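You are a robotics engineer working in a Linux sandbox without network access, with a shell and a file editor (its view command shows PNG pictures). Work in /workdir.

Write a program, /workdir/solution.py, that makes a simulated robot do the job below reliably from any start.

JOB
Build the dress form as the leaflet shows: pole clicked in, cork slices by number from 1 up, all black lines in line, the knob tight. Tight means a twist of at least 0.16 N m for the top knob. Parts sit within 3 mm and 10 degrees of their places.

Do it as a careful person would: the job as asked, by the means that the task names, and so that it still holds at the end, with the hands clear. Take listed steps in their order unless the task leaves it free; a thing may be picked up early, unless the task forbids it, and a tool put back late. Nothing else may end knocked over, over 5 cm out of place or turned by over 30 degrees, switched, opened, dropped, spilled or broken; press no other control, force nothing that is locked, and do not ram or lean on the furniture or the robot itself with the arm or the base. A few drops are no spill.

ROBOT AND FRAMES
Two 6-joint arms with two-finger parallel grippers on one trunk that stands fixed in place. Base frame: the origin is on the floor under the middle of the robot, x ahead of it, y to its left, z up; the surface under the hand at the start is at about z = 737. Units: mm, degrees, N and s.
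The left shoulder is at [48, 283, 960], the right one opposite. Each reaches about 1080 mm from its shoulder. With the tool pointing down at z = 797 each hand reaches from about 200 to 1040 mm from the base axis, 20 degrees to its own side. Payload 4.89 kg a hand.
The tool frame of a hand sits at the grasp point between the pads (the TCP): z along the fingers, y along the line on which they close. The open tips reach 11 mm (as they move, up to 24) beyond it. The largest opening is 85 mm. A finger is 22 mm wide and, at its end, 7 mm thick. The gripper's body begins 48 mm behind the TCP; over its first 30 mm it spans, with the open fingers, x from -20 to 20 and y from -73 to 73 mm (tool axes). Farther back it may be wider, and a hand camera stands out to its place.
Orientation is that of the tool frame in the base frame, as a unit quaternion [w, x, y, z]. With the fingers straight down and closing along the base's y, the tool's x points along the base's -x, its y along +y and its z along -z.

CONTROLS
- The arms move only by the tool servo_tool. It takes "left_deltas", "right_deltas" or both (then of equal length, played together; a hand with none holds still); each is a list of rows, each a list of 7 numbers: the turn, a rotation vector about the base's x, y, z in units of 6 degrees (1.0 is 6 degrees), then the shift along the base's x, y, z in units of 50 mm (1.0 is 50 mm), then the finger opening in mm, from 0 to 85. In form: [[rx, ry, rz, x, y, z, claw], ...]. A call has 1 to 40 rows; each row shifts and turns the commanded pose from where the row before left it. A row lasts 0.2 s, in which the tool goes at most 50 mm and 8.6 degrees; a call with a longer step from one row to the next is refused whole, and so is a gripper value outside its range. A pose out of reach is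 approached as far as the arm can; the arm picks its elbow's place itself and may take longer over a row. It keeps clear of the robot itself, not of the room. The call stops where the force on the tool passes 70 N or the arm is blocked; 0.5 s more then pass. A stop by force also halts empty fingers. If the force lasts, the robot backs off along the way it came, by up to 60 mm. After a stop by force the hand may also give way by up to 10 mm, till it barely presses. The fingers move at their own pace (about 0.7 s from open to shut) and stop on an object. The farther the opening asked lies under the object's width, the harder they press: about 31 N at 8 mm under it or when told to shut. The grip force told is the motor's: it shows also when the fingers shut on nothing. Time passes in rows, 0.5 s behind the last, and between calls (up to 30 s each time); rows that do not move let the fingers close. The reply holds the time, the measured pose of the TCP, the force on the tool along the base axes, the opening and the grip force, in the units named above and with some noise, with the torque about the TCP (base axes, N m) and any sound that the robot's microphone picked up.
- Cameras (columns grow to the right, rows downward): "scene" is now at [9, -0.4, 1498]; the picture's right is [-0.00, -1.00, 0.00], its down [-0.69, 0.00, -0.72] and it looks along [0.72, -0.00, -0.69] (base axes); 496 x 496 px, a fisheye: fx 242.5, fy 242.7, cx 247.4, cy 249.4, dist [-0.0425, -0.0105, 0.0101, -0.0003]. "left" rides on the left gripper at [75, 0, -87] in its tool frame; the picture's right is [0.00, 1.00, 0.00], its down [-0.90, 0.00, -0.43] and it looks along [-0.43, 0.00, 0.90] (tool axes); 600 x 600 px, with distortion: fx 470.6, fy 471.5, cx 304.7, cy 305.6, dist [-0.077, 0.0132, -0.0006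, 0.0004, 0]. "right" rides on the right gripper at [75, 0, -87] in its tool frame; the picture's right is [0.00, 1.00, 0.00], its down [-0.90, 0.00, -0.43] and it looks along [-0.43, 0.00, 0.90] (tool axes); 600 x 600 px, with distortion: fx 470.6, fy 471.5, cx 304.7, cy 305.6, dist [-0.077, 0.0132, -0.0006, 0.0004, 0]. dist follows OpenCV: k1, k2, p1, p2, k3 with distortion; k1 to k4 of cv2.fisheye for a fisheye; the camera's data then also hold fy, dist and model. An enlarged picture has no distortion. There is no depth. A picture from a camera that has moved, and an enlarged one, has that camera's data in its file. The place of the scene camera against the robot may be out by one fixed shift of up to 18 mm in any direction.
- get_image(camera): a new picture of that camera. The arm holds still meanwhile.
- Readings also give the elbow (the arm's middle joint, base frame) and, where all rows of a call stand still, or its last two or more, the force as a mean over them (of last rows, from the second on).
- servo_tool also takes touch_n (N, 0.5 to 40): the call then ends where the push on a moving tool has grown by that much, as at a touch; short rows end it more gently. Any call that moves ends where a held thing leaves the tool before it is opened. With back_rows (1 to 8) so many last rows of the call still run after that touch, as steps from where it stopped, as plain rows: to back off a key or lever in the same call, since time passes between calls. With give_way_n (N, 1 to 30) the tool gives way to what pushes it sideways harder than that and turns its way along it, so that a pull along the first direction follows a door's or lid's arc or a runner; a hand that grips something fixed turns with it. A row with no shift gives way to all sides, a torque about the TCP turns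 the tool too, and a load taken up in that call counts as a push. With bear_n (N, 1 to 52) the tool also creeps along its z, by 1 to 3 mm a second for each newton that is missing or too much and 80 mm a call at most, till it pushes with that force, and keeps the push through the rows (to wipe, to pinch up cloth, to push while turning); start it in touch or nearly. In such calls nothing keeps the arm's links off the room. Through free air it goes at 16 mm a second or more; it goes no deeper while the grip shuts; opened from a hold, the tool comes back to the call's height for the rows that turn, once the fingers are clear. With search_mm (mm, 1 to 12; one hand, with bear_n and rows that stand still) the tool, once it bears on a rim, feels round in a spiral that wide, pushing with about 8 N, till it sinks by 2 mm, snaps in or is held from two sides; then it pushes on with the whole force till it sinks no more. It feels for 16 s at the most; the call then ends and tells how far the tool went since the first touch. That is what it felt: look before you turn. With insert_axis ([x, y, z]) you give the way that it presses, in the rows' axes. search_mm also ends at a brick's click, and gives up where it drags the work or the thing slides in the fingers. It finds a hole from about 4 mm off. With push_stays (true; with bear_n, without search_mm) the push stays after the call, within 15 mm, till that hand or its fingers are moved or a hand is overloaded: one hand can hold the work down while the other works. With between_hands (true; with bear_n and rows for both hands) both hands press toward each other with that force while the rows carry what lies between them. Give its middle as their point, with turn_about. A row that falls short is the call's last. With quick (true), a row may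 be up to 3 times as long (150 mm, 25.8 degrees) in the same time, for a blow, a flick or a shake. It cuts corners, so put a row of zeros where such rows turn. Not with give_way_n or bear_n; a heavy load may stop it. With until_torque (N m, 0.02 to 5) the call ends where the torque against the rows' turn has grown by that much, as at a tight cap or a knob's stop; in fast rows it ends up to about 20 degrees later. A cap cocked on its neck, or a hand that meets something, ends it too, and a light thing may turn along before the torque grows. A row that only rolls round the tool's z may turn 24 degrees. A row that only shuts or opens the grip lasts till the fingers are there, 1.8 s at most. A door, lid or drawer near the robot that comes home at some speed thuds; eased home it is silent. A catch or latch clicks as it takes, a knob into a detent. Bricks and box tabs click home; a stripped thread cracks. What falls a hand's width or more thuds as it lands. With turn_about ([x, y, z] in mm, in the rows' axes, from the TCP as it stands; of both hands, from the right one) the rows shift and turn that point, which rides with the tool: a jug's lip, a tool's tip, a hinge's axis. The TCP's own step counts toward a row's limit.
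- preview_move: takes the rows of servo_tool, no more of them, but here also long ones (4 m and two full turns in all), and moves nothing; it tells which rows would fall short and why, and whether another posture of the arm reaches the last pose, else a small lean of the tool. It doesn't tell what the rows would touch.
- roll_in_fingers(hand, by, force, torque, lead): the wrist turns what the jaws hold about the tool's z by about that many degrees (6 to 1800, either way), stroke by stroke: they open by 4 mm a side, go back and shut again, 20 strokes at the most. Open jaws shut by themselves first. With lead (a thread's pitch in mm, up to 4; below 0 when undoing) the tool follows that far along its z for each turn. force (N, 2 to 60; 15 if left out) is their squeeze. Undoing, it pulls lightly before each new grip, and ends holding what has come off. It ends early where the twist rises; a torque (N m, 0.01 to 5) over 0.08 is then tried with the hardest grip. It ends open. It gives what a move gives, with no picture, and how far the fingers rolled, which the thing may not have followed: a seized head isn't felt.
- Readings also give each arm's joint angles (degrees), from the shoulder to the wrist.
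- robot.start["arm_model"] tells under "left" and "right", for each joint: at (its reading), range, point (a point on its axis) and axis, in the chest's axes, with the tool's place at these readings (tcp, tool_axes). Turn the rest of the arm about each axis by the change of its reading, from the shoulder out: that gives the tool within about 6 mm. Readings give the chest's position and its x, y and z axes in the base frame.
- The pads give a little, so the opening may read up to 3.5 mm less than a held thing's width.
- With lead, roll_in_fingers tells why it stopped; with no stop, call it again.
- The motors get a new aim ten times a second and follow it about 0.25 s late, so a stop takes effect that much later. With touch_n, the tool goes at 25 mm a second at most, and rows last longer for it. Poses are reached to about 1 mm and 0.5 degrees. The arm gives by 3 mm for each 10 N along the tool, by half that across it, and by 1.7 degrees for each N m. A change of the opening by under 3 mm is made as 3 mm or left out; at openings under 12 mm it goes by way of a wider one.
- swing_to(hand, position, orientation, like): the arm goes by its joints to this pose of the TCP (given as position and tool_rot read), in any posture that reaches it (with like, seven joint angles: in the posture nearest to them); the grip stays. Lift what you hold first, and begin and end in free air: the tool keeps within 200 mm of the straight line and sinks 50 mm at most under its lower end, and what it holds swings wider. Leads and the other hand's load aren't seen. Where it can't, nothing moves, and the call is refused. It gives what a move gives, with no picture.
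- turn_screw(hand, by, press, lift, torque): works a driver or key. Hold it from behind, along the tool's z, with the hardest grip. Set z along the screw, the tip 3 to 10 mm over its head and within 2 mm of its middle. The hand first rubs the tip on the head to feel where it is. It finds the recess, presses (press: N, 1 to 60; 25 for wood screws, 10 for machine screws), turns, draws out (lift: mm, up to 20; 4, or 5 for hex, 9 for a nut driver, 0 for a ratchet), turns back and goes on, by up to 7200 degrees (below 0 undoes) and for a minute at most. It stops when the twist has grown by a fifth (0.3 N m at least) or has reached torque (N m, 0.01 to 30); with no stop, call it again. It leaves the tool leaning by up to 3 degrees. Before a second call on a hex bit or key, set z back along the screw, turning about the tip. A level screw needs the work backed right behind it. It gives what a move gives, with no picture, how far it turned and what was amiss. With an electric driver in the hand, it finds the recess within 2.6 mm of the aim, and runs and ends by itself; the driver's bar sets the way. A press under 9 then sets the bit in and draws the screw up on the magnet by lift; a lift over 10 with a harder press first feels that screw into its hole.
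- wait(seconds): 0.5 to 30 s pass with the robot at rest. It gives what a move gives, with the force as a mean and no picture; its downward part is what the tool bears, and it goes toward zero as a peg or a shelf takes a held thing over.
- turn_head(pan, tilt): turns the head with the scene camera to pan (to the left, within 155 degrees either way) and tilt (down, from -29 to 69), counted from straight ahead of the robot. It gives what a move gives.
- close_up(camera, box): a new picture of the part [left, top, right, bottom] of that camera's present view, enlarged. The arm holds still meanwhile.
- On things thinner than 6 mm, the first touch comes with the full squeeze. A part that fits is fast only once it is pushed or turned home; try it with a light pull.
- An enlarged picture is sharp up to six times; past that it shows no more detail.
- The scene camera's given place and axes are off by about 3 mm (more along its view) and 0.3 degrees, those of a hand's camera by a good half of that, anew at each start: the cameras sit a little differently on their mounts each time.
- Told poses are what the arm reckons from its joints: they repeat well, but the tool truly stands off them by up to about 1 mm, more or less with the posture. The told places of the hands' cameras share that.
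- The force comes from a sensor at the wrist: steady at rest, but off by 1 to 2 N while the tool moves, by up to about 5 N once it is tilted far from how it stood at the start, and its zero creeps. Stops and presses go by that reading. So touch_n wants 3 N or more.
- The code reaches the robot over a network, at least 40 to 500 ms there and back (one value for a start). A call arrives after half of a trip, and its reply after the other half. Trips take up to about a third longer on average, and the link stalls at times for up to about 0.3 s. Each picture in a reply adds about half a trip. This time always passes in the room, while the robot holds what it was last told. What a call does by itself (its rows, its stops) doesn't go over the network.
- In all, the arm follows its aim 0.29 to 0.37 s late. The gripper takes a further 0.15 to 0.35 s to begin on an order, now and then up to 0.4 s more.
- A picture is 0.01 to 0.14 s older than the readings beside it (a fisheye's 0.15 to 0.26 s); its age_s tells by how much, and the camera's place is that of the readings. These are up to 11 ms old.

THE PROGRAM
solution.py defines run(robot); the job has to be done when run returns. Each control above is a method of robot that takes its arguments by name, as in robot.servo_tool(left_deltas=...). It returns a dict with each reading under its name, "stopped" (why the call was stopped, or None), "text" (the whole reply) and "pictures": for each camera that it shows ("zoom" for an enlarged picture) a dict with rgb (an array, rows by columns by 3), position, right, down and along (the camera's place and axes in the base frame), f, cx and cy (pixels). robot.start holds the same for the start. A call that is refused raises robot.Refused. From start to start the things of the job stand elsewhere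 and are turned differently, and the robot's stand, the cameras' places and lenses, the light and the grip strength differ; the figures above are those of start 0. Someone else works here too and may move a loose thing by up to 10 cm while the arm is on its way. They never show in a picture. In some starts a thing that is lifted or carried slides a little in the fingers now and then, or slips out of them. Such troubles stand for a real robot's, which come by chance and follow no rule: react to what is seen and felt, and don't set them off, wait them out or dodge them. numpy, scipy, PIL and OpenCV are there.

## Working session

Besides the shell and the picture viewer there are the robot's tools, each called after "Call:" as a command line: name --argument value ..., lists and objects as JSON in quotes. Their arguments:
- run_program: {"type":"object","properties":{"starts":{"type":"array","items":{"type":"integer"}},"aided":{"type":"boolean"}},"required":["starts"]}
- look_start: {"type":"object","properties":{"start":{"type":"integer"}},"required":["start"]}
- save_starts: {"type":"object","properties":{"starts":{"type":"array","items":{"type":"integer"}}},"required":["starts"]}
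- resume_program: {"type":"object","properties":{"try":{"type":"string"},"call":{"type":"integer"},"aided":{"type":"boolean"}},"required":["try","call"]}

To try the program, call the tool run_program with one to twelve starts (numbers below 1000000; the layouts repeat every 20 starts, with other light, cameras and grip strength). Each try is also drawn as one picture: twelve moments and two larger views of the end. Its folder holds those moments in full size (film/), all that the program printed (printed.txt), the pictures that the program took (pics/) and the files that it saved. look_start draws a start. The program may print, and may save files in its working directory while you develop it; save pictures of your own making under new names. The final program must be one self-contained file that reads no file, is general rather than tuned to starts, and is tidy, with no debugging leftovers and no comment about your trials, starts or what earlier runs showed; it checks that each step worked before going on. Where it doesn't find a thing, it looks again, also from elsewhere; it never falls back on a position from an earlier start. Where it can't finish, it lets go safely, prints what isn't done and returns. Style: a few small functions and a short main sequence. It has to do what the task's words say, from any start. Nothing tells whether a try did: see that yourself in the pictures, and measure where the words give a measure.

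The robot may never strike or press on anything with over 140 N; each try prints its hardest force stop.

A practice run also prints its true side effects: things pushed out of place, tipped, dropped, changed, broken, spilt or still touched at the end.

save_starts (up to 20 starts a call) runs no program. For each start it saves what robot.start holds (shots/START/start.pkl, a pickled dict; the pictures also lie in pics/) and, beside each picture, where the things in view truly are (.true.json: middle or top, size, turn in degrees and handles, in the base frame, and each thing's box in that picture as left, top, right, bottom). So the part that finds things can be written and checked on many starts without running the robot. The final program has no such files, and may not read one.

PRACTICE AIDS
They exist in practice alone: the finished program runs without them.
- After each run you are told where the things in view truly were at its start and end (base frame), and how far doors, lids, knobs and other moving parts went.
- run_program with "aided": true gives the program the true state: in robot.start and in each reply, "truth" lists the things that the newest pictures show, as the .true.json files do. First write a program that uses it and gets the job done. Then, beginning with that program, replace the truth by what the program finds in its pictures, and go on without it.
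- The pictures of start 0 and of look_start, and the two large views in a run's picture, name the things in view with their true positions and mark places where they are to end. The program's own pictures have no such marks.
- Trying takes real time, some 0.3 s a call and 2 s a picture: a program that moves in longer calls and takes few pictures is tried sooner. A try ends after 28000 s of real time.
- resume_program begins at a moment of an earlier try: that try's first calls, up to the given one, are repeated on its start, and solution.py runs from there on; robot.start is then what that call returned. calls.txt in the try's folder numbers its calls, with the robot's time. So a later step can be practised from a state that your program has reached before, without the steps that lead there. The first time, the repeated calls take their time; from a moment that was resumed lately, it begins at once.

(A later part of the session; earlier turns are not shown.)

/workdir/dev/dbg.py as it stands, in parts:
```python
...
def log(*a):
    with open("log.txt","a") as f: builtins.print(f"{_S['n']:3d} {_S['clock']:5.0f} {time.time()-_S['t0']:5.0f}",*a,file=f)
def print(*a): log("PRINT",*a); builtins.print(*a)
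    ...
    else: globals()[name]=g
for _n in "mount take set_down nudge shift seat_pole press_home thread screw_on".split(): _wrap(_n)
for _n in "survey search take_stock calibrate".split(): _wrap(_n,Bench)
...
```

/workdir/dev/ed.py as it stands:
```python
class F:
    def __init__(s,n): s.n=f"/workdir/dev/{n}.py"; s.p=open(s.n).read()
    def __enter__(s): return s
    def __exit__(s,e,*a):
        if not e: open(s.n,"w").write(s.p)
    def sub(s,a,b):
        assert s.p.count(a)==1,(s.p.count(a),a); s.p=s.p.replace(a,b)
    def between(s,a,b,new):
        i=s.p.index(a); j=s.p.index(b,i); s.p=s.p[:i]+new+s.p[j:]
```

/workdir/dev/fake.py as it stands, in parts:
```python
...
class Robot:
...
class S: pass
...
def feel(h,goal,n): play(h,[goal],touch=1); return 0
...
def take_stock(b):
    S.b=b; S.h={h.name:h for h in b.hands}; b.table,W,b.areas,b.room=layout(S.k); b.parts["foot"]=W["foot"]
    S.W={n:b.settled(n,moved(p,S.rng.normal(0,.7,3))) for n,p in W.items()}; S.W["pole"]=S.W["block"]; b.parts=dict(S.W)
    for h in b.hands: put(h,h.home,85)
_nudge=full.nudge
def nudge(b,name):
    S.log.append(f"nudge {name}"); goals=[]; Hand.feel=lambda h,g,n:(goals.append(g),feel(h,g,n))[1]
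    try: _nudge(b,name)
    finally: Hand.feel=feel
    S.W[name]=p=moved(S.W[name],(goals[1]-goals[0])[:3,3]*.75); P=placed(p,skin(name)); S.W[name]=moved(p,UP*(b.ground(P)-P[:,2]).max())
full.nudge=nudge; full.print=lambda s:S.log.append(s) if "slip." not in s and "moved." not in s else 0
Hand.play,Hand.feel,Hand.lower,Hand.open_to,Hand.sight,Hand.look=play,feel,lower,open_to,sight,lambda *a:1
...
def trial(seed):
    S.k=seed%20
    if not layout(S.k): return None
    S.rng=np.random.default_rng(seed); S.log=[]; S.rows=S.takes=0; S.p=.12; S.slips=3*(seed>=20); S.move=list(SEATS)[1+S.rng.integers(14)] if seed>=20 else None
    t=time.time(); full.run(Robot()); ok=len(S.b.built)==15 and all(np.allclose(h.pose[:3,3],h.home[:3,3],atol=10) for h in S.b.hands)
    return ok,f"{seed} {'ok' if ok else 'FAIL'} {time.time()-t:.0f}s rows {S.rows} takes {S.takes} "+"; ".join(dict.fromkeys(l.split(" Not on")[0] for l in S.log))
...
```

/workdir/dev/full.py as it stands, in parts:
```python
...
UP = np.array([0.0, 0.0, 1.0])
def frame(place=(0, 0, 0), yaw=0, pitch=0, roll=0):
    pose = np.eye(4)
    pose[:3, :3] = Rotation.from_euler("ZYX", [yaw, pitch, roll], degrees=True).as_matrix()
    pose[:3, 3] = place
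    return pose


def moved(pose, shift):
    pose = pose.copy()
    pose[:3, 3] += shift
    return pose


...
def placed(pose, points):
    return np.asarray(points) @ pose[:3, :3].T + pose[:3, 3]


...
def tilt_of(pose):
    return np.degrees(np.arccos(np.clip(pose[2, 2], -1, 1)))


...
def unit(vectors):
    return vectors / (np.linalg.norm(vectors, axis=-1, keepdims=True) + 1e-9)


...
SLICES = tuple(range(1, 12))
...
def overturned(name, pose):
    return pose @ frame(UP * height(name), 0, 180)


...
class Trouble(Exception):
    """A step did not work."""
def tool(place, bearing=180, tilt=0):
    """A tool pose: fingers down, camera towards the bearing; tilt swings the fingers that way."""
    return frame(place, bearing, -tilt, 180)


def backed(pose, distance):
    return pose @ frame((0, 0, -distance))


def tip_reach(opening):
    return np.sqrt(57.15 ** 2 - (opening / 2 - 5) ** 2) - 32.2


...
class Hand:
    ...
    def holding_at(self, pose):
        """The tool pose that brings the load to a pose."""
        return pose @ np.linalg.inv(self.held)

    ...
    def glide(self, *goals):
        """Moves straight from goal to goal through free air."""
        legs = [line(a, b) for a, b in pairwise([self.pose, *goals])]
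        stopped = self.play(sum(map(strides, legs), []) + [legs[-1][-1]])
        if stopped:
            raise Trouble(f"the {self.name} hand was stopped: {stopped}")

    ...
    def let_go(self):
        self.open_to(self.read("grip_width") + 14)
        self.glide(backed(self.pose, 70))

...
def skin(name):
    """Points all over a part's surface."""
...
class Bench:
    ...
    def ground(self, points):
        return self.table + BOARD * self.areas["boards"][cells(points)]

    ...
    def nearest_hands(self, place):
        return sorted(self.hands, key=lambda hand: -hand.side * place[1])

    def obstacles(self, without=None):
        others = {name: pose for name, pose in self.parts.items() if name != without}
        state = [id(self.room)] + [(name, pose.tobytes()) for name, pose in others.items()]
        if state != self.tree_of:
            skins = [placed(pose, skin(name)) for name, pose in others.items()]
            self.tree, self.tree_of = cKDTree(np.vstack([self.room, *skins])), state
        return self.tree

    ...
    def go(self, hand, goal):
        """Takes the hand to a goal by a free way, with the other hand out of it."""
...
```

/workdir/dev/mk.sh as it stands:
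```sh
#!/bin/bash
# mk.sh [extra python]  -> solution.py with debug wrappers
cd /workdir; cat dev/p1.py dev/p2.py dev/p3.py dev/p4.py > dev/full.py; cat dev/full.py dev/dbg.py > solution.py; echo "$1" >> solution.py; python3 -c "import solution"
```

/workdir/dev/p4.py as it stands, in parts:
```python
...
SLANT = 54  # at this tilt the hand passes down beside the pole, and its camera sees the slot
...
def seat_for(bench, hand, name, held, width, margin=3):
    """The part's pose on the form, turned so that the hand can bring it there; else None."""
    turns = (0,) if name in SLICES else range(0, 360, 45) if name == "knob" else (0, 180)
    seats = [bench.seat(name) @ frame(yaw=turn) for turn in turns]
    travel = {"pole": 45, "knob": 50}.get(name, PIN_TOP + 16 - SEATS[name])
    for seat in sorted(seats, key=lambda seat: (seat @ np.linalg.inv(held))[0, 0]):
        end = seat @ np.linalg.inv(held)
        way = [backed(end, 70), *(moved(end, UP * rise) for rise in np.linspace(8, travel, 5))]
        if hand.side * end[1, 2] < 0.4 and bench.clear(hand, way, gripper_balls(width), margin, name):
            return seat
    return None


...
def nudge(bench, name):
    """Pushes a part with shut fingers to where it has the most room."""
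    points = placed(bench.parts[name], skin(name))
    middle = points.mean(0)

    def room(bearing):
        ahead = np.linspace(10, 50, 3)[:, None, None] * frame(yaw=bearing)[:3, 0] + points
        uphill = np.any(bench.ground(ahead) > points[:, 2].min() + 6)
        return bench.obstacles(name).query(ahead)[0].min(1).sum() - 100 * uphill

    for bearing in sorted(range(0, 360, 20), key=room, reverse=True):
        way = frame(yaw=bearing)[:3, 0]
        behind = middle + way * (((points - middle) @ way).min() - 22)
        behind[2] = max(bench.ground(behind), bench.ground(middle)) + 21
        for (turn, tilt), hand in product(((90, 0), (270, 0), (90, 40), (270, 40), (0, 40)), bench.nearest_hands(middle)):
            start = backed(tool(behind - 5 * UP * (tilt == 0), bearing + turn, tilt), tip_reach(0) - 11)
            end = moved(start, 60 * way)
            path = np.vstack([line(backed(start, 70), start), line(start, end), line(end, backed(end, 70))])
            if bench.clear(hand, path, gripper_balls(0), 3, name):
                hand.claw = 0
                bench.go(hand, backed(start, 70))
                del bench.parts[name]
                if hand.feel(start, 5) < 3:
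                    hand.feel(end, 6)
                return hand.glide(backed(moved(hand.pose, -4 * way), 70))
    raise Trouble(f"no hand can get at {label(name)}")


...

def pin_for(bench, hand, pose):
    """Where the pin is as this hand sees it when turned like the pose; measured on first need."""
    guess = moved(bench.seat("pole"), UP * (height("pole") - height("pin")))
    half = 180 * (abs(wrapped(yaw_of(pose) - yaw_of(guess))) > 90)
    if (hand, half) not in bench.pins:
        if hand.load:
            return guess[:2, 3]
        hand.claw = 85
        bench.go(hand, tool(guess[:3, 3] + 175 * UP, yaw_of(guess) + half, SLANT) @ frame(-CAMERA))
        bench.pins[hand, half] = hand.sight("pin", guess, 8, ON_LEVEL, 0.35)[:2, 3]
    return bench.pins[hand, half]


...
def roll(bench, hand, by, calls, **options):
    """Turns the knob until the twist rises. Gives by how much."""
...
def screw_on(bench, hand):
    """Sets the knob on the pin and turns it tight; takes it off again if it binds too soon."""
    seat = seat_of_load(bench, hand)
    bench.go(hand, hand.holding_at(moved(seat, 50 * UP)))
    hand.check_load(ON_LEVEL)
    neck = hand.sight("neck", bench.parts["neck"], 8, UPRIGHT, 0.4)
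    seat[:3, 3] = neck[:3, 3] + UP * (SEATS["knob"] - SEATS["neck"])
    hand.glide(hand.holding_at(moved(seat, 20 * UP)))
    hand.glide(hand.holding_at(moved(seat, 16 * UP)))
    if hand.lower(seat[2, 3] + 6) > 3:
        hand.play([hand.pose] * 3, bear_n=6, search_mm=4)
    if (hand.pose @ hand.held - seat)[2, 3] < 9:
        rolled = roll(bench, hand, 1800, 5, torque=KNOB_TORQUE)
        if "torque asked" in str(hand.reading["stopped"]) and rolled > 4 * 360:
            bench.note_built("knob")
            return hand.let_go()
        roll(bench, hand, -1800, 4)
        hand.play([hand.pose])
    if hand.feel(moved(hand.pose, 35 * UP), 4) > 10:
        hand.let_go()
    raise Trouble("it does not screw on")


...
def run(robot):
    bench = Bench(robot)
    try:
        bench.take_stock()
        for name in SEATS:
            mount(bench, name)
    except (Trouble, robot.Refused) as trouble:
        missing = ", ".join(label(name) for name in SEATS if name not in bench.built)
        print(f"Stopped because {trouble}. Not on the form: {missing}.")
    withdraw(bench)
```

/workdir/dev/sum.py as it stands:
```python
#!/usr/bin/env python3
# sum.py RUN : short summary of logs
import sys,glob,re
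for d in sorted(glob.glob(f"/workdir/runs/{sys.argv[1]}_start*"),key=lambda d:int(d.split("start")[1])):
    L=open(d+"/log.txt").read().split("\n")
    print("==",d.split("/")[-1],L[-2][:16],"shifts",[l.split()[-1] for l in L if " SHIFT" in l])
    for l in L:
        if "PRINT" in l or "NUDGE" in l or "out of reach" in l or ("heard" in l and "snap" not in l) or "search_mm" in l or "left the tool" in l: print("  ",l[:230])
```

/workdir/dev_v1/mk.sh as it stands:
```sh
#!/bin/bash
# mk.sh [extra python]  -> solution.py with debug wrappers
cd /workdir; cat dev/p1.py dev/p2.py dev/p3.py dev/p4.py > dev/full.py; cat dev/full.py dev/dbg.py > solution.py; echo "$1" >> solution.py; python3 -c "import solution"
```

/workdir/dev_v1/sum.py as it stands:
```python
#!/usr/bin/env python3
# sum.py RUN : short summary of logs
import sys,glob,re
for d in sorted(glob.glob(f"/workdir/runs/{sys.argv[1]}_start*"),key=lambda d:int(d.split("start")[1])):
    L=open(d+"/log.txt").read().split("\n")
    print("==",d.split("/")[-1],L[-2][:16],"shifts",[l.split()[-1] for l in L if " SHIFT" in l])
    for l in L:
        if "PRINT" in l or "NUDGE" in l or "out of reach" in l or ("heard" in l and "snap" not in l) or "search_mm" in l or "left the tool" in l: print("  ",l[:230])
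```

```bash
cd /workdir && cat > dev/f1.py <<'E'
import sys,signal,traceback; sys.path[:0]=["/workdir/dev"]
from fake import *
import warnings; warnings.simplefilter("ignore"); np.set_printoptions(suppress=True,legacy="1.25")
def _p(p): return f"{p[:3,3].round(0)} {Rotation.from_matrix(p[:3,:3]).as_euler('ZYX',degrees=True).round(0)}"
T=[]; t0=time.time()
def wrap(name,o=full):
    f=getattr(o,name)
    def g(*a,**k):
        T.append(" ".join(map(str,[f"{time.time()-t0:.0f}",name]+[_p(x) if isinstance(x,np.ndarray) and x.shape==(4,4) else f"{x.name}:{x.load} {_p(x.pose)}" if isinstance(x,Hand) else f"{x.hand.name} {_p(x.pose)} w{x.width:.0f}/{x.opening:.0f}" if isinstance(x,Grip) else x for x in a if not isinstance(x,Bench)]+([_p(a[0].parts[a[1]])] if name=="shift" else []))))
        try: return f(*a,**k)
        except Trouble as t:
            T.append(f"   !! {name} {t}")
            if len(sys.argv)>3 and sys.argv[3] in str(t): raise SystemExit
            raise
        finally:
            if name=="go" and " go " in T[-1] and "!!" not in T[-1]: T.pop()
    setattr(o,name,g)
for n in "mount take set_down shift nudge".split(): wrap(n)
wrap("go",Bench)
def alarm(*a): traceback.print_stack(a[1],limit=6); raise SystemExit
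signal.signal(signal.SIGALRM,alarm); signal.alarm(70)
try: print(trial(int(sys.argv[1])))
except SystemExit: pass
print("\n".join(T[-int(sys.argv[2]):]))
E
python3 dev/f1.py 14 6 "no free" 2>&1 | cut -c1-200
```

```text
  File "/workdir/dev/full.py", line 966, in set_down
    if can_grip(bench, name, grip, 6) and (not choosy or handy(bench, name, pose)):
  File "/workdir/dev/full.py", line 949, in handy
    return tilt_of(pose) > 45 or grip_to_mount(bench, name, pose, 6) is not None
  File "/workdir/dev/full.py", line 885, in grip_to_mount
    if can_grip(bench, name, grip, margin) and seat_for(bench, hand, name, held, grip.width) is not None:
  File "/workdir/dev/full.py", line 854, in can_grip
    and bench.clear(grip.hand, lifting, gripper_balls(grip.width), margin, name)
  File "/workdir/dev/full.py", line 637, in clear
    gaps, _ = self.obstacles(without).query(centres, distance_upper_bound=90)
    def _reshape_dispatcher(a, /, shape=None, order=None, *, newshape=None,
26 mount neck
26 take neck left [695. 435. 773.] [144. -54. 180.] w27/45
27 mount knob
27 shift knob [ 663. -331.  745.] [0. 0. 0.]
27 take knob right [ 663. -331.  774.] [-180.    0. -180.] w27/45
27 set_down right:knob [ 663. -332.  819.] [-180.    0. -180.] [0. 0. 0.]
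```

```bash
cd /workdir/dev; python3 - <<'E'
from ed import F
with F("p4") as f:
    f.sub('"knob": 50}','"knob": 20}')
    f.sub('''    bench.go(hand, hand.holding_at(moved(seat, 50 * UP)))
''','''    above = hand.holding_at(moved(seat, 20 * UP))
    bench.go(hand, moved(above, 40 * above[:3, 1] * np.sign(above[:3, 1] @ (hand.shoulder - above[:3, 3]))))
''')
    f.between("                hand.claw = 0\n                bench.go(hand, backed(start","    raise Trouble(f\"no hand can get at","                return push(bench, hand, name, start, end, 6)\n")
    f.sub("def nudge(",'''def push(bench, hand, name, start, end, newtons):
    """Comes down behind a part with shut fingers and slides it along."""
    hand.claw = 0
    bench.go(hand, backed(start, 70))
    del bench.parts[name]
    if hand.feel(start, 5) < 3:
        hand.feel(end, newtons)
    hand.glide(backed(moved(hand.pose, 10 * unit((start - end)[:3, 3])), 70))


def nudge(''')
    f.sub("def pin_for(",'''def draw_foot_nearer(bench):
    """Slides the foot 35 mm towards the robot if no hand could reach the knob otherwise."""
    held = frame((0, 0, 33), roll=180)
    if all(seat_for(bench, hand, "knob", held, 27, 4) is None for hand in bench.hands):
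        place = bench.parts["foot"][:3, 3]
        hand = bench.nearest_hands(place)[0]
        start = tool(place + (38, 0, 27 + tip_reach(0)), 90 * hand.side)
        push(bench, hand, "foot", start, moved(start, (-48, 0, 0)), 35)


def pin_for(''')
    f.sub("        bench.take_stock()\n","        bench.take_stock()\n        draw_foot_nearer(bench)\n")
with F("fake") as f:
    f.between("_nudge=full.nudge","full.print=",'''_push=full.push
def push(b,h,name,a,e,n):
    S.log.append(f"push {name}"); _push(b,h,name,a,e,n)
    p=moved(S.W[name],(e-a)[:3,3]*.75); P=placed(p,skin(name)); S.W[name]=moved(p,UP*(b.ground(P)-P[:,2]).max()*(name!="foot"))
full.push=push; ''')
with F("dbg") as f: f.sub("set_down nudge","set_down push nudge")
E
cd ..; dev/mk.sh; timeout 200 python3 dev/fake.py "range(14,20)" v;  timeout 370 python3 dev/fake.py "range(20,40)" v
```

```text
14 ok 32s rows 1834 takes 18 push foot
15 ok 27s rows 1902 takes 20 
20 ok 20s rows 1418 takes 15 moved neck
21 ok 20s rows 1393 takes 14 slip 3 (0,); moved 4; slip 6 (180,); slip 7 (0,)
22 ok 20s rows 1641 takes 17 slip collar (90,); slip 7 (0,); moved 10
24 ok 10s rows 1427 takes 15 push foot; slip collar (90,); moved 5; slip 6 (0,); slip 7 (180,)
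28 ok 23s rows 1814 takes 18 slip 4 (180,); moved 9; slip neck (90,)
30 ok 42s rows 1778 takes 16 moved 1; slip 2 (0,); slip 5 (180,); slip neck (90,)
32 FAIL 6s rows 852 takes 2 slip pole (90, np.int64(0)); push pole; Trouble with the pole: the pole could not be gripped.; Trouble with the pole: no glance.; Stopped because no glance.
33 ok 26s rows 1765 takes 18 moved neck; slip knob (0,)
34 ok 24s rows 1741 takes 17 push foot; moved collar; slip 2 (180,)
35 ok 34s rows 1751 takes 18 moved 1; slip 7 (180,); slip 9 (180,); slip 10 (180,)
```

```bash
cd /workdir/dev; python3 - <<'E'
from ed import F
with F("p4") as f:
    f.sub("way = [backed(end, 70), *","way = [backed(end, 24 if name == \"knob\" else 70), *")
    f.sub('''            return hand.let_go()
        roll(''','''            return hand.let_go(28)
        roll(''')
    f.sub('''    if hand.feel(moved(hand.pose, 35 * UP), 4) > 10:
        hand.let_go()''','''    if hand.feel(above, 4) > 5:
        hand.let_go(28)''')
    f.sub("held = frame((0, 0, 33), roll=180)","held = frame((0, 0, 31), roll=180)")
with F("p2") as f:
    f.sub("def let_go(self):","def let_go(self, back=70):"); f.sub("self.glide(backed(self.pose, 70))","self.glide(backed(self.pose, back))")
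with F("fake") as f:
    f.sub('''    if sys._getframe(1).f_code.co_name!="take"''','''    if sys._getframe(1).f_code.co_name=="check_seated" and np.linalg.norm((S.W[name]-guess)[:3,3])>8: raise Trouble("x")
    if sys._getframe(1).f_code.co_name!="take"''')
    f.sub("90*S.rng.integers(2))","int(90*S.rng.integers(2)))")
    f.sub("    t=time.time(); full.run(Robot()); ok=",'''    import signal
    def alarm(*a): raise TimeoutError
    if __name__=="__main__": signal.signal(signal.SIGALRM,alarm); signal.alarm(150)
    t=time.time()
    try: full.run(Robot())
    except Exception as e: S.log.append("CRASH "+repr(e))
    signal.alarm(0); ok=''')
E
cd ..; dev/mk.sh; python3 dev/f1.py 17 5 "no free" 2>&1 | cut -c1-200 & python3 dev/f1.py 32 12 "could not" 2>&1 | cut -c1-200; wait
```

```text
(False, '32 FAIL 5s rows 852 takes 2 slip pole (90, 0); push pole; Trouble with the pole: the pole could not be gripped.; Trouble with the pole: no glance.; Stopped because no glance.')
3 nudge pole
3 shift pole [777. -98. 760.] [-6. 90.  0.]
3 nudge pole
4 shift pole [822. -98. 760.] [-6. 90.  0.]
4 nudge pole
4 shift pole [ 864. -114.  750.] [-6. 90.  0.]
4 nudge pole
5 shift pole [ 906. -129.  750.] [-6. 90.  0.]
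5 nudge pole
5 shift pole [ 941. -158.  750.] [-6. 90.  0.]
5 nudge pole
   !! mount no glance
(True, '17 ok 37s rows 1799 takes 18 push foot')
26 mount knob
26 shift knob [ 706. -347.  744.] [1. 0. 0.]
26 take knob right [ 706. -347.  772.] [-179.    0. -180.] w27/45
26 set_down right:knob [ 705. -347.  818.] [-179.    0. -180.] [0. 0. 0.]
36 take knob left [ 658. -255.  772.] [-180.    0. -180.] w27/45
```

```bash
cd /workdir/dev; python3 - <<'E'
from ed import F
with F("p4") as f:
    f.between("    poses, bearings, tilts = [pose], (0, 180), (0, 25","    for slack, lift, spot",'''    poses, bearings, tilts, lifts = [pose], (0, 180), (0, 25, -25, SLANT), (4, 8)
    if name in SLICES:
        if tilt_of(pose) > 90:
            pose, tilts = overturned(name, pose), (SLANT, 0, 25, -25)
        poses = [pose @ frame((aside, 0, 0)) for aside in (0, 14, -14, 26, -26)]
    elif name == "pole":
        bearings, tilts, lifts = range(0, 360, 90), (90, -90, 60, -60), (120, 90, 150, 60, 180, 30)
    elif tilt_of(pose) > 45:
        tilts = (45, -45, 55, -55, 35, -35, 90, -90)
    else:
        bearings = range(0, 360, 20)
''')
    f.between("    def room(bearing):","        behind = middle",'''    def gain(way):
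        ahead = points + np.linspace(10, 50, 3)[:, None, None] * way
        room = bench.obstacles(name).query(ahead)[0].min(1).clip(0, 25).sum()
        uphill = np.any(bench.ground(ahead) > points[:, 2].min() + 6)
        return room + 15 * way @ unit((620, 0, bench.table) - middle) - 100 * uphill

    for bearing in sorted(range(0, 360, 20), key=lambda bearing: -gain(frame(yaw=bearing)[:3, 0])):
        way = frame(yaw=bearing)[:3, 0]
''')
E
cd ..; dev/mk.sh; (timeout 1700 python3 dev/fake.py "range(20,140)" > /tmp/fake.txt 2>&1 &)
```

```text
(no output)
```

Call:
run_program --starts '[8,13,15,17,16,18]' --aided true

```text
start 8: the program ran to its end; ended at 981 s after 401 calls; force stops 0; side effects: none; picture: runs/014_start8/film.png
truly, at the start (base frame, mm): form foot middle [732.0, -103.0, 768.0], turned -100.0 degrees; wooden collar middle [741.0, 366.0, 766.0], turned -33.0 degrees; cork slice middle [718.0, -244.0, 766.0], turned -35.0 degrees; cork slice middle [913.0, 235.0, 766.0], turned -84.0 degrees; cork slice middle [543.0, -332.0, 763.0], turned -82.0 degrees; cork slice middle [622.0, 1.0, 766.0], turned 89.0 degrees; cork slice middle [611.0, 206.0, 766.0], turned 55.0 degrees; cork slice middle [582.0, -211.0, 766.0], turned 103.0 degrees; cork slice middle [724.0, -426.0, 766.0], turned 68.0 degrees; cork slice middle [748.0, 48.0, 766.0], turned -93.0 degrees; cork slice middle [824.0, -277.0, 766.0], turned -86.0 degrees; cork slice middle [730.0, 172.0, 766.0], turned 9.0 degrees; cork slice middle [861.0, 37.0, 766.0], turned -90.0 degrees; neck piece middle [714.0, 338.0, 761.0], turned 1.0 degrees; flat pole middle [813.0, -466.0, 892.0], turned -96.0 degrees; top knob middle [644.0, -486.0, 770.0],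 turned -96.0 degrees
truly, at the end (base frame, mm): form foot middle [732.0, -103.0, 768.0], turned -100.0 degrees; wooden collar middle [732.0, -103.0, 806.0], turned 80.0 degrees; cork slice middle [734.0, -103.0, 832.0], turned -100.0 degrees; cork slice middle [734.0, -103.0, 848.0], turned -100.0 degrees; cork slice middle [734.0, -103.0, 863.0], turned -100.0 degrees; cork slice middle [732.0, -103.0, 879.0], turned -99.0 degrees; cork slice middle [731.0, -102.0, 895.0], turned -100.0 degrees; cork slice middle [731.0, -103.0, 911.0], turned -100.0 degrees; cork slice middle [728.0, -102.0, 927.0], turned -100.0 degrees; cork slice middle [727.0, -102.0, 943.0], turned -100.0 degrees; cork slice middle [727.0, -102.0, 959.0], turned -100.0 degrees; cork slice middle [730.0, -102.0, 975.0], turned -100.0 degrees; cork slice middle [732.0, -103.0, 991.0], turned -100.0 degrees; neck piece middle [731.0, -103.0, 1010.0], turned -100.0 degrees; top knob middle [732.0, -103.0, 1035.0], turned -89.0 degrees

start 13: the program ran to its end; ended at 1012 s after 492 calls; force stops 0; side effects: none; picture: runs/014_start13/film.png
truly, at the start (base frame, mm): form foot middle [744.0, 85.0, 763.0], turned -85.0 degrees; wooden collar middle [566.0, 532.0, 758.0], turned -170.0 degrees; cork slice middle [725.0, -65.0, 761.0], turned -76.0 degrees; cork slice middle [826.0, 477.0, 761.0], turned -15.0 degrees; cork slice middle [613.0, -180.0, 761.0], turned -146.0 degrees; cork slice middle [578.0, 237.0, 761.0], turned -83.0 degrees; cork slice middle [522.0, 420.0, 761.0], turned -107.0 degrees; cork slice middle [581.0, -41.0, 761.0], turned 51.0 degrees; cork slice middle [788.0, -228.0, 761.0], turned -118.0 degrees; cork slice middle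 [709.0, 227.0, 761.0], turned 175.0 degrees; cork slice middle [825.0, -53.0, 761.0], turned -72.0 degrees; cork slice middle [637.0, 400.0, 761.0], turned -179.0 degrees; cork slice middle [807.0, 264.0, 761.0], turned -78.0 degrees; neck piece middle [601.0, 566.0, 754.0], turned 43.0 degrees; flat pole middle [858.0, -240.0, 887.0], turned -82.0 degrees; top knob middle [676.0, -281.0, 765.0], turned -130.0 degrees
truly, at the end (base frame, mm): form foot middle [744.0, 85.0, 763.0], turned -85.0 degrees; wooden collar middle [744.0, 85.0, 801.0], turned 95.0 degrees; cork slice middle [747.0, 85.0, 827.0], turned -86.0 degrees; cork slice middle [747.0, 85.0, 842.0], turned -86.0 degrees; cork slice middle [747.0, 85.0, 858.0], turned -86.0 degrees; cork slice middle [745.0, 85.0, 874.0], turned -86.0 degrees; cork slice middle [743.0, 85.0, 890.0], turned -85.0 degrees; cork slice middle [742.0, 84.0, 906.0], turned -85.0 degrees; cork slice middle [741.0, 84.0, 922.0], turned -86.0 degrees; cork slice middle [740.0, 84.0, 938.0], turned -86.0 degrees; cork slice middle [739.0, 85.0, 954.0], turned -85.0 degrees; cork slice middle [742.0, 85.0, 970.0], turned -86.0 degrees; cork slice middle [745.0, 85.0, 986.0], turned -85.0 degrees; neck piece middle [601.0, 566.0, 754.0], turned 43.0 degrees; flat pole middle [744.0, 85.0, 895.0], turned -86.0 degrees; top knob middle [676.0, -281.0, 765.0], turned -130.0 degrees
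Trouble with slice 1: slice 1 is not where it was expected.
Trouble with the neck: no hand can get at the neck.
Trouble with the neck: no hand can get at the neck.
Trouble with the neck: no hand can get at the neck.
Trouble with the neck: no hand can get at the neck.
Trouble with the neck: no hand can get at the neck.
Trouble with the neck: no hand can get at the neck.
Trouble with the neck: no hand can get at the neck.
Trouble with the neck: no hand can get at the neck.
Stopped because the neck could not be mounted. Not on the form: the neck, the knob.

start 15: the program ran to its end; ended at 1166 s after 451 calls; force stops 0; side effects: none; picture: runs/014_start15/film.png
truly, at the start (base frame, mm): form foot middle [751.0, 61.0, 758.0], turned -90.0 degrees; wooden collar middle [583.0, 498.0, 754.0], turned 2.0 degrees; cork slice middle [728.0, -101.0, 756.0], turned -30.0 degrees; cork slice middle [802.0, 358.0, 756.0], turned -92.0 degrees; cork slice middle [619.0, -213.0, 756.0], turned -88.0 degrees; cork slice middle [574.0, 136.0, 756.0], turned -140.0 degrees; cork slice middle [611.0, 306.0, 756.0], turned -29.0 degrees; cork slice middle [610.0, -82.0, 756.0], turned 54.0 degrees; cork slice middle [735.0, -226.0, 756.0], turned -106.0 degrees; cork slice middle [703.0, 214.0, 756.0], turned -81.0 degrees; cork slice middle [846.0, -88.0, 756.0], turned -74.0 degrees; cork slice middle [728.0, 349.0, 756.0], turned 99.0 degrees; cork slice middle [815.0, 227.0, 756.0], turned -78.0 degrees; neck piece middle [649.0, 492.0, 749.0], turned -56.0 degrees; flat pole middle [875.0, -275.0, 882.0], turned -84.0 degrees; top knob middle [714.0, -330.0, 760.0], turned -84.0 degrees
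truly, at the end (base frame, mm): form foot middle [751.0, 61.0, 758.0], turned -91.0 degrees; wooden collar middle [751.0, 61.0, 796.0], turned -91.0 degrees; cork slice middle [753.0, 61.0, 822.0], turned -91.0 degrees; cork slice middle [753.0, 61.0, 838.0], turned -91.0 degrees; cork slice middle [753.0, 61.0, 854.0], turned -91.0 degrees; cork slice middle [751.0, 61.0, 869.0], turned -91.0 degrees; cork slice middle [750.0, 61.0, 885.0], turned -91.0 degrees; cork slice middle [749.0, 61.0, 901.0], turned -91.0 degrees; cork slice middle [747.0, 61.0, 917.0], turned -91.0 degrees; cork slice middle [746.0, 61.0, 933.0], turned -91.0 degrees; cork slice middle [746.0, 62.0, 949.0], turned -91.0 degrees; cork slice middle [748.0, 61.0, 965.0], turned -91.0 degrees; cork slice middle [751.0, 61.0, 981.0], turned -91.0 degrees; neck piece middle [751.0, 61.0, 1000.0], turned 89.0 degrees; top knob middle [751.0, 61.0, 1025.0], turned -173.0 degrees
Trouble with slice 10: slice 10 is not where it was expected.

start 17: the program ran to its end; ended at 1019 s after 394 calls; force stops 0; side effects: none; picture: runs/014_start17/film.png
truly, at the start (base frame, mm): form foot middle [821.0, 35.0, 754.0], turned -88.0 degrees; wooden collar middle [863.0, 418.0, 762.0], turned -1.0 degrees; cork slice middle [794.0, -130.0, 752.0], turned -85.0 degrees; cork slice middle [966.0, 352.0, 751.0], turned 49.0 degrees; cork slice middle [683.0, -259.0, 752.0], turned -88.0 degrees; cork slice middle [655.0, 175.0, 752.0], turned 43.0 degrees; cork slice middle [644.0, 416.0, 752.0], turned -36.0 degrees; cork slice middle [635.0, -123.0, 752.0], turned -69.0 degrees; cork slice middle [806.0, -241.0, 752.0], turned 69.0 degrees; cork slice middle [798.0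, 182.0, 752.0], turned -86.0 degrees; cork slice middle [895.0, -133.0, 752.0], turned -81.0 degrees; cork slice middle [800.0, 315.0, 752.0], turned -94.0 degrees; cork slice middle [911.0, 184.0, 752.0], turned -83.0 degrees; neck piece middle [721.0, 464.0, 745.0], turned -42.0 degrees; flat pole middle [899.0, -322.0, 878.0], turned -91.0 degrees; top knob middle [705.0, -348.0, 756.0], turned -91.0 degrees
truly, at the end (base frame, mm): form foot middle [790.0, 35.0, 754.0], turned -90.0 degrees; wooden collar middle [791.0, 36.0, 792.0], turned 90.0 degrees; cork slice middle [793.0, 36.0, 818.0], turned -90.0 degrees; cork slice middle [793.0, 35.0, 834.0], turned -90.0 degrees; cork slice middle [792.0, 35.0, 850.0], turned -90.0 degrees; cork slice middle [791.0, 35.0, 866.0], turned -90.0 degrees; cork slice middle [790.0, 35.0, 881.0], turned -90.0 degrees; cork slice middle [789.0, 35.0, 897.0], turned -90.0 degrees; cork slice middle [787.0, 36.0, 913.0], turned -90.0 degrees; cork slice middle [786.0, 36.0, 929.0], turned -90.0 degrees; cork slice middle [786.0, 35.0, 945.0], turned -89.0 degrees; cork slice middle [788.0, 36.0, 961.0], turned -90.0 degrees; cork slice middle [790.0, 35.0, 977.0], turned -90.0 degrees; neck piece middle [790.0, 36.0, 996.0], turned 90.0 degrees; top knob middle [790.0, 35.0, 1021.0], turned -178.0 degrees

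start 16: the program ran to its end; ended at 1023 s after 400 calls; force stops 0; side effects: none; picture: runs/014_start16/film.png
truly, at the start (base frame, mm): form foot middle [709.0, 2.0, 754.0], turned -102.0 degrees; wooden collar middle [717.0, 410.0, 762.0], turned 125.0 degrees; cork slice middle [692.0, -143.0, 752.0], turned 21.0 degrees; cork slice middle [833.0, 353.0, 752.0], turned -3.0 degrees; cork slice middle [542.0, -303.0, 752.0], turned 179.0 degrees; cork slice middle [601.0, 150.0, 752.0], turned 162.0 degrees; cork slice middle [569.0, 281.0, 751.0], turned 99.0 degrees; cork slice middle [561.0, -100.0, 752.0], turned -129.0 degrees; cork slice middle [678.0, -273.0, 752.0], turned -20.0 degrees; cork slice middle [733.0, 156.0, 752.0], turned 173.0 degrees; cork slice middle [807.0, -163.0, 752.0], turned -85.0 degrees; cork slice middle [706.0, 262.0, 752.0], turned -179.0 degrees; cork slice middle [831.0, 152.0, 752.0], turned -89.0 degrees; neck piece middle [620.0, 383.0, 755.0], turned -86.0 degrees; flat pole middle [799.0, -352.0, 878.0], turned -95.0 degrees; top knob middle [627.0, -348.0, 756.0], turned -170.0 degrees
truly, at the end (base frame, mm): form foot middle [709.0, 2.0, 754.0], turned -102.0 degrees; wooden collar middle [709.0, 2.0, 792.0], turned -102.0 degrees; cork slice middle [711.0, 2.0, 818.0], turned -102.0 degrees; cork slice middle [711.0, 1.0, 834.0], turned -102.0 degrees; cork slice middle [711.0, 2.0, 850.0], turned -102.0 degrees; cork slice middle [710.0, 2.0, 866.0], turned -102.0 degrees; cork slice middle [708.0, 2.0, 881.0], turned -103.0 degrees; cork slice middle [707.0, 2.0, 897.0], turned -102.0 degrees; cork slice middle [705.0, 3.0, 913.0], turned -102.0 degrees; cork slice middle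 [704.0, 3.0, 929.0], turned -102.0 degrees; cork slice middle [704.0, 3.0, 945.0], turned -102.0 degrees; cork slice middle [707.0, 2.0, 961.0], turned -102.0 degrees; cork slice middle [709.0, 2.0, 977.0], turned -102.0 degrees; neck piece middle [709.0, 2.0, 996.0], turned 77.0 degrees; top knob middle [709.0, 2.0, 1021.0], turned 59.0 degrees
Trouble with slice 9: the fingers missed slice 9.

start 18: the program ran to its end; ended at 952 s after 393 calls; force stops 0; side effects: none; picture: runs/014_start18/film.png
truly, at the start (base frame, mm): form foot middle [702.0, 23.0, 762.0], turned -86.0 degrees; wooden collar middle [670.0, 490.0, 760.0], turned 179.0 degrees; cork slice middle [691.0, -146.0, 760.0], turned -81.0 degrees; cork slice middle [843.0, 373.0, 757.0], turned 179.0 degrees; cork slice middle [561.0, -260.0, 760.0], turned -23.0 degrees; cork slice middle [543.0, 163.0, 760.0], turned 67.0 degrees; cork slice middle [521.0, 335.0, 760.0], turned 6.0 degrees; cork slice middle [571.0, -113.0, 760.0], turned -73.0 degrees; cork slice middle [692.0, -278.0, 760.0], turned -95.0 degrees; cork slice middle [666.0, 169.0, 760.0], turned -84.0 degrees; cork slice middle [792.0, -141.0, 760.0], turned -77.0 degrees; cork slice middle [662.0, 301.0, 760.0], turned -92.0 degrees; cork slice middle [779.0, 175.0, 760.0], turned -81.0 degrees; neck piece middle [616.0, 461.0, 753.0], turned 66.0 degrees; flat pole middle [810.0, -330.0, 886.0], turned -87.0 degrees; top knob middle [659.0, -354.0, 764.0], turned 113.0 degrees
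truly, at the end (base frame, mm): form foot middle [702.0, 23.0, 762.0], turned -86.0 degrees; wooden collar middle [703.0, 23.0, 800.0], turned 94.0 degrees; cork slice middle [705.0, 24.0, 826.0], turned -86.0 degrees; cork slice middle [705.0, 23.0, 842.0], turned -86.0 degrees; cork slice middle [704.0, 24.0, 858.0], turned -87.0 degrees; cork slice middle [703.0, 23.0, 874.0], turned -86.0 degrees; cork slice middle [702.0, 24.0, 890.0], turned -86.0 degrees; cork slice middle [701.0, 23.0, 906.0], turned -86.0 degrees; cork slice middle [699.0, 23.0, 921.0], turned -86.0 degrees; cork slice middle [698.0, 24.0, 937.0], turned -87.0 degrees; cork slice middle [697.0, 23.0, 953.0], turned -86.0 degrees; cork slice middle [700.0, 23.0, 969.0], turned -86.0 degrees; cork slice middle [702.0, 23.0, 985.0], turned -86.0 degrees; neck piece middle [702.0, 23.0, 1004.0], turned -86.0 degrees; top knob middle [702.0, 23.0, 1029.0], turned 115.0 degrees
Trouble with the collar: the collar is not where it was expected.
```

```bash
cd /workdir; cat /tmp/fake.txt; dev/sum.py 014
```

```text
multiprocessing.pool.RemoteTraceback: 
"""
Traceback (most recent call last):
  File "/workdir/dev/fake.py", line 81, in trial
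    if not layout(S.k): return None
           ~~~~~~^^^^^
  File "/workdir/dev/fake.py", line 18, in layout
    n=[r[0] for r in R if r[1]=="take_stock"][0]; V=[View(pic(d,i),err) for i in (n-2,n-1,n)]
                                                          ~~~^^^^^
  File "/workdir/dev/show.py", line 11, in pic
    calls=[l for l in open(d+"/calls.txt").read().split("\n") if l.strip()]
                      ~~~~^^^^^^^^^^^^^^^^
FileNotFoundError: [Errno 2] No such file or directory: '/workdir/runs/014_start16/calls.txt'
"""

The above exception was the direct cause of the following exception:

Traceback (most recent call last):
  File "/workdir/dev/fake.py", line 94, in <module>
    for r in Pool(2).imap(trial,eval(sys.argv[1])):
             ~~~~~~~~~~~~^^^^^^^^^^^^^^^^^^^^^^^^^
FileNotFoundError: [Errno 2] No such file or directory: '/workdir/runs/014_start16/calls.txt'
== 014_start8 401   981  1181  shifts ['collar', '1', '2', 'neck']
== 014_start13 492  1012   942  shifts ['collar', 'collar', '7', 'neck', 'neck', 'neck', 'neck', 'neck', 'neck', 'neck', 'neck']
   272   546   511 PRINT Trouble with slice 1: slice 1 is not where it was expected.
   490  1004   936 NUDGE neck
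   490  1004   936 PRINT Trouble with the neck: no hand can get at the neck.
   490  1004   936 NUDGE neck
   490  1004   936 PRINT Trouble with the neck: no hand can get at the neck.
   490  1004   936 NUDGE neck
   490  1004   937 PRINT Trouble with the neck: no hand can get at the neck.
   490  1004   937 NUDGE neck
   490  1004   937 PRINT Trouble with the neck: no hand can get at the neck.
   490  1004   937 NUDGE neck
   490  1004   937 PRINT Trouble with the neck: no hand can get at the neck.
   490  1004   937 NUDGE neck
   490  1004   937 PRINT Trouble with the neck: no hand can get at the neck.
   490  1004   938 NUDGE neck
   490  1004   938 PRINT Trouble with the neck: no hand can get at the neck.
   490  1004   938 NUDGE neck
   490  1004   938 PRINT Trouble with the neck: no hand can get at the neck.
   490  1004   938 PRINT Stopped because the neck could not be mounted. Not on the form: the neck, the knob.
== 014_start15 451  1166  1337  shifts ['collar', 'collar', '1', '5', '10', 'knob']
   354   810   776 PRINT Trouble with slice 10: slice 10 is not where it was expected.
== 014_start16 400  1022  1224  shifts ['2', '3', '5']
   301   658   678 PRINT Trouble with slice 9: the fingers missed slice 9.
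== 014_start17 394  1019  1174  shifts ['collar', '7', 'knob']
== 014_start18 393   952  1116  shifts ['2', '5', '7']
    93   183   214 PRINT Trouble with the collar: the collar is not where it was expected.
```

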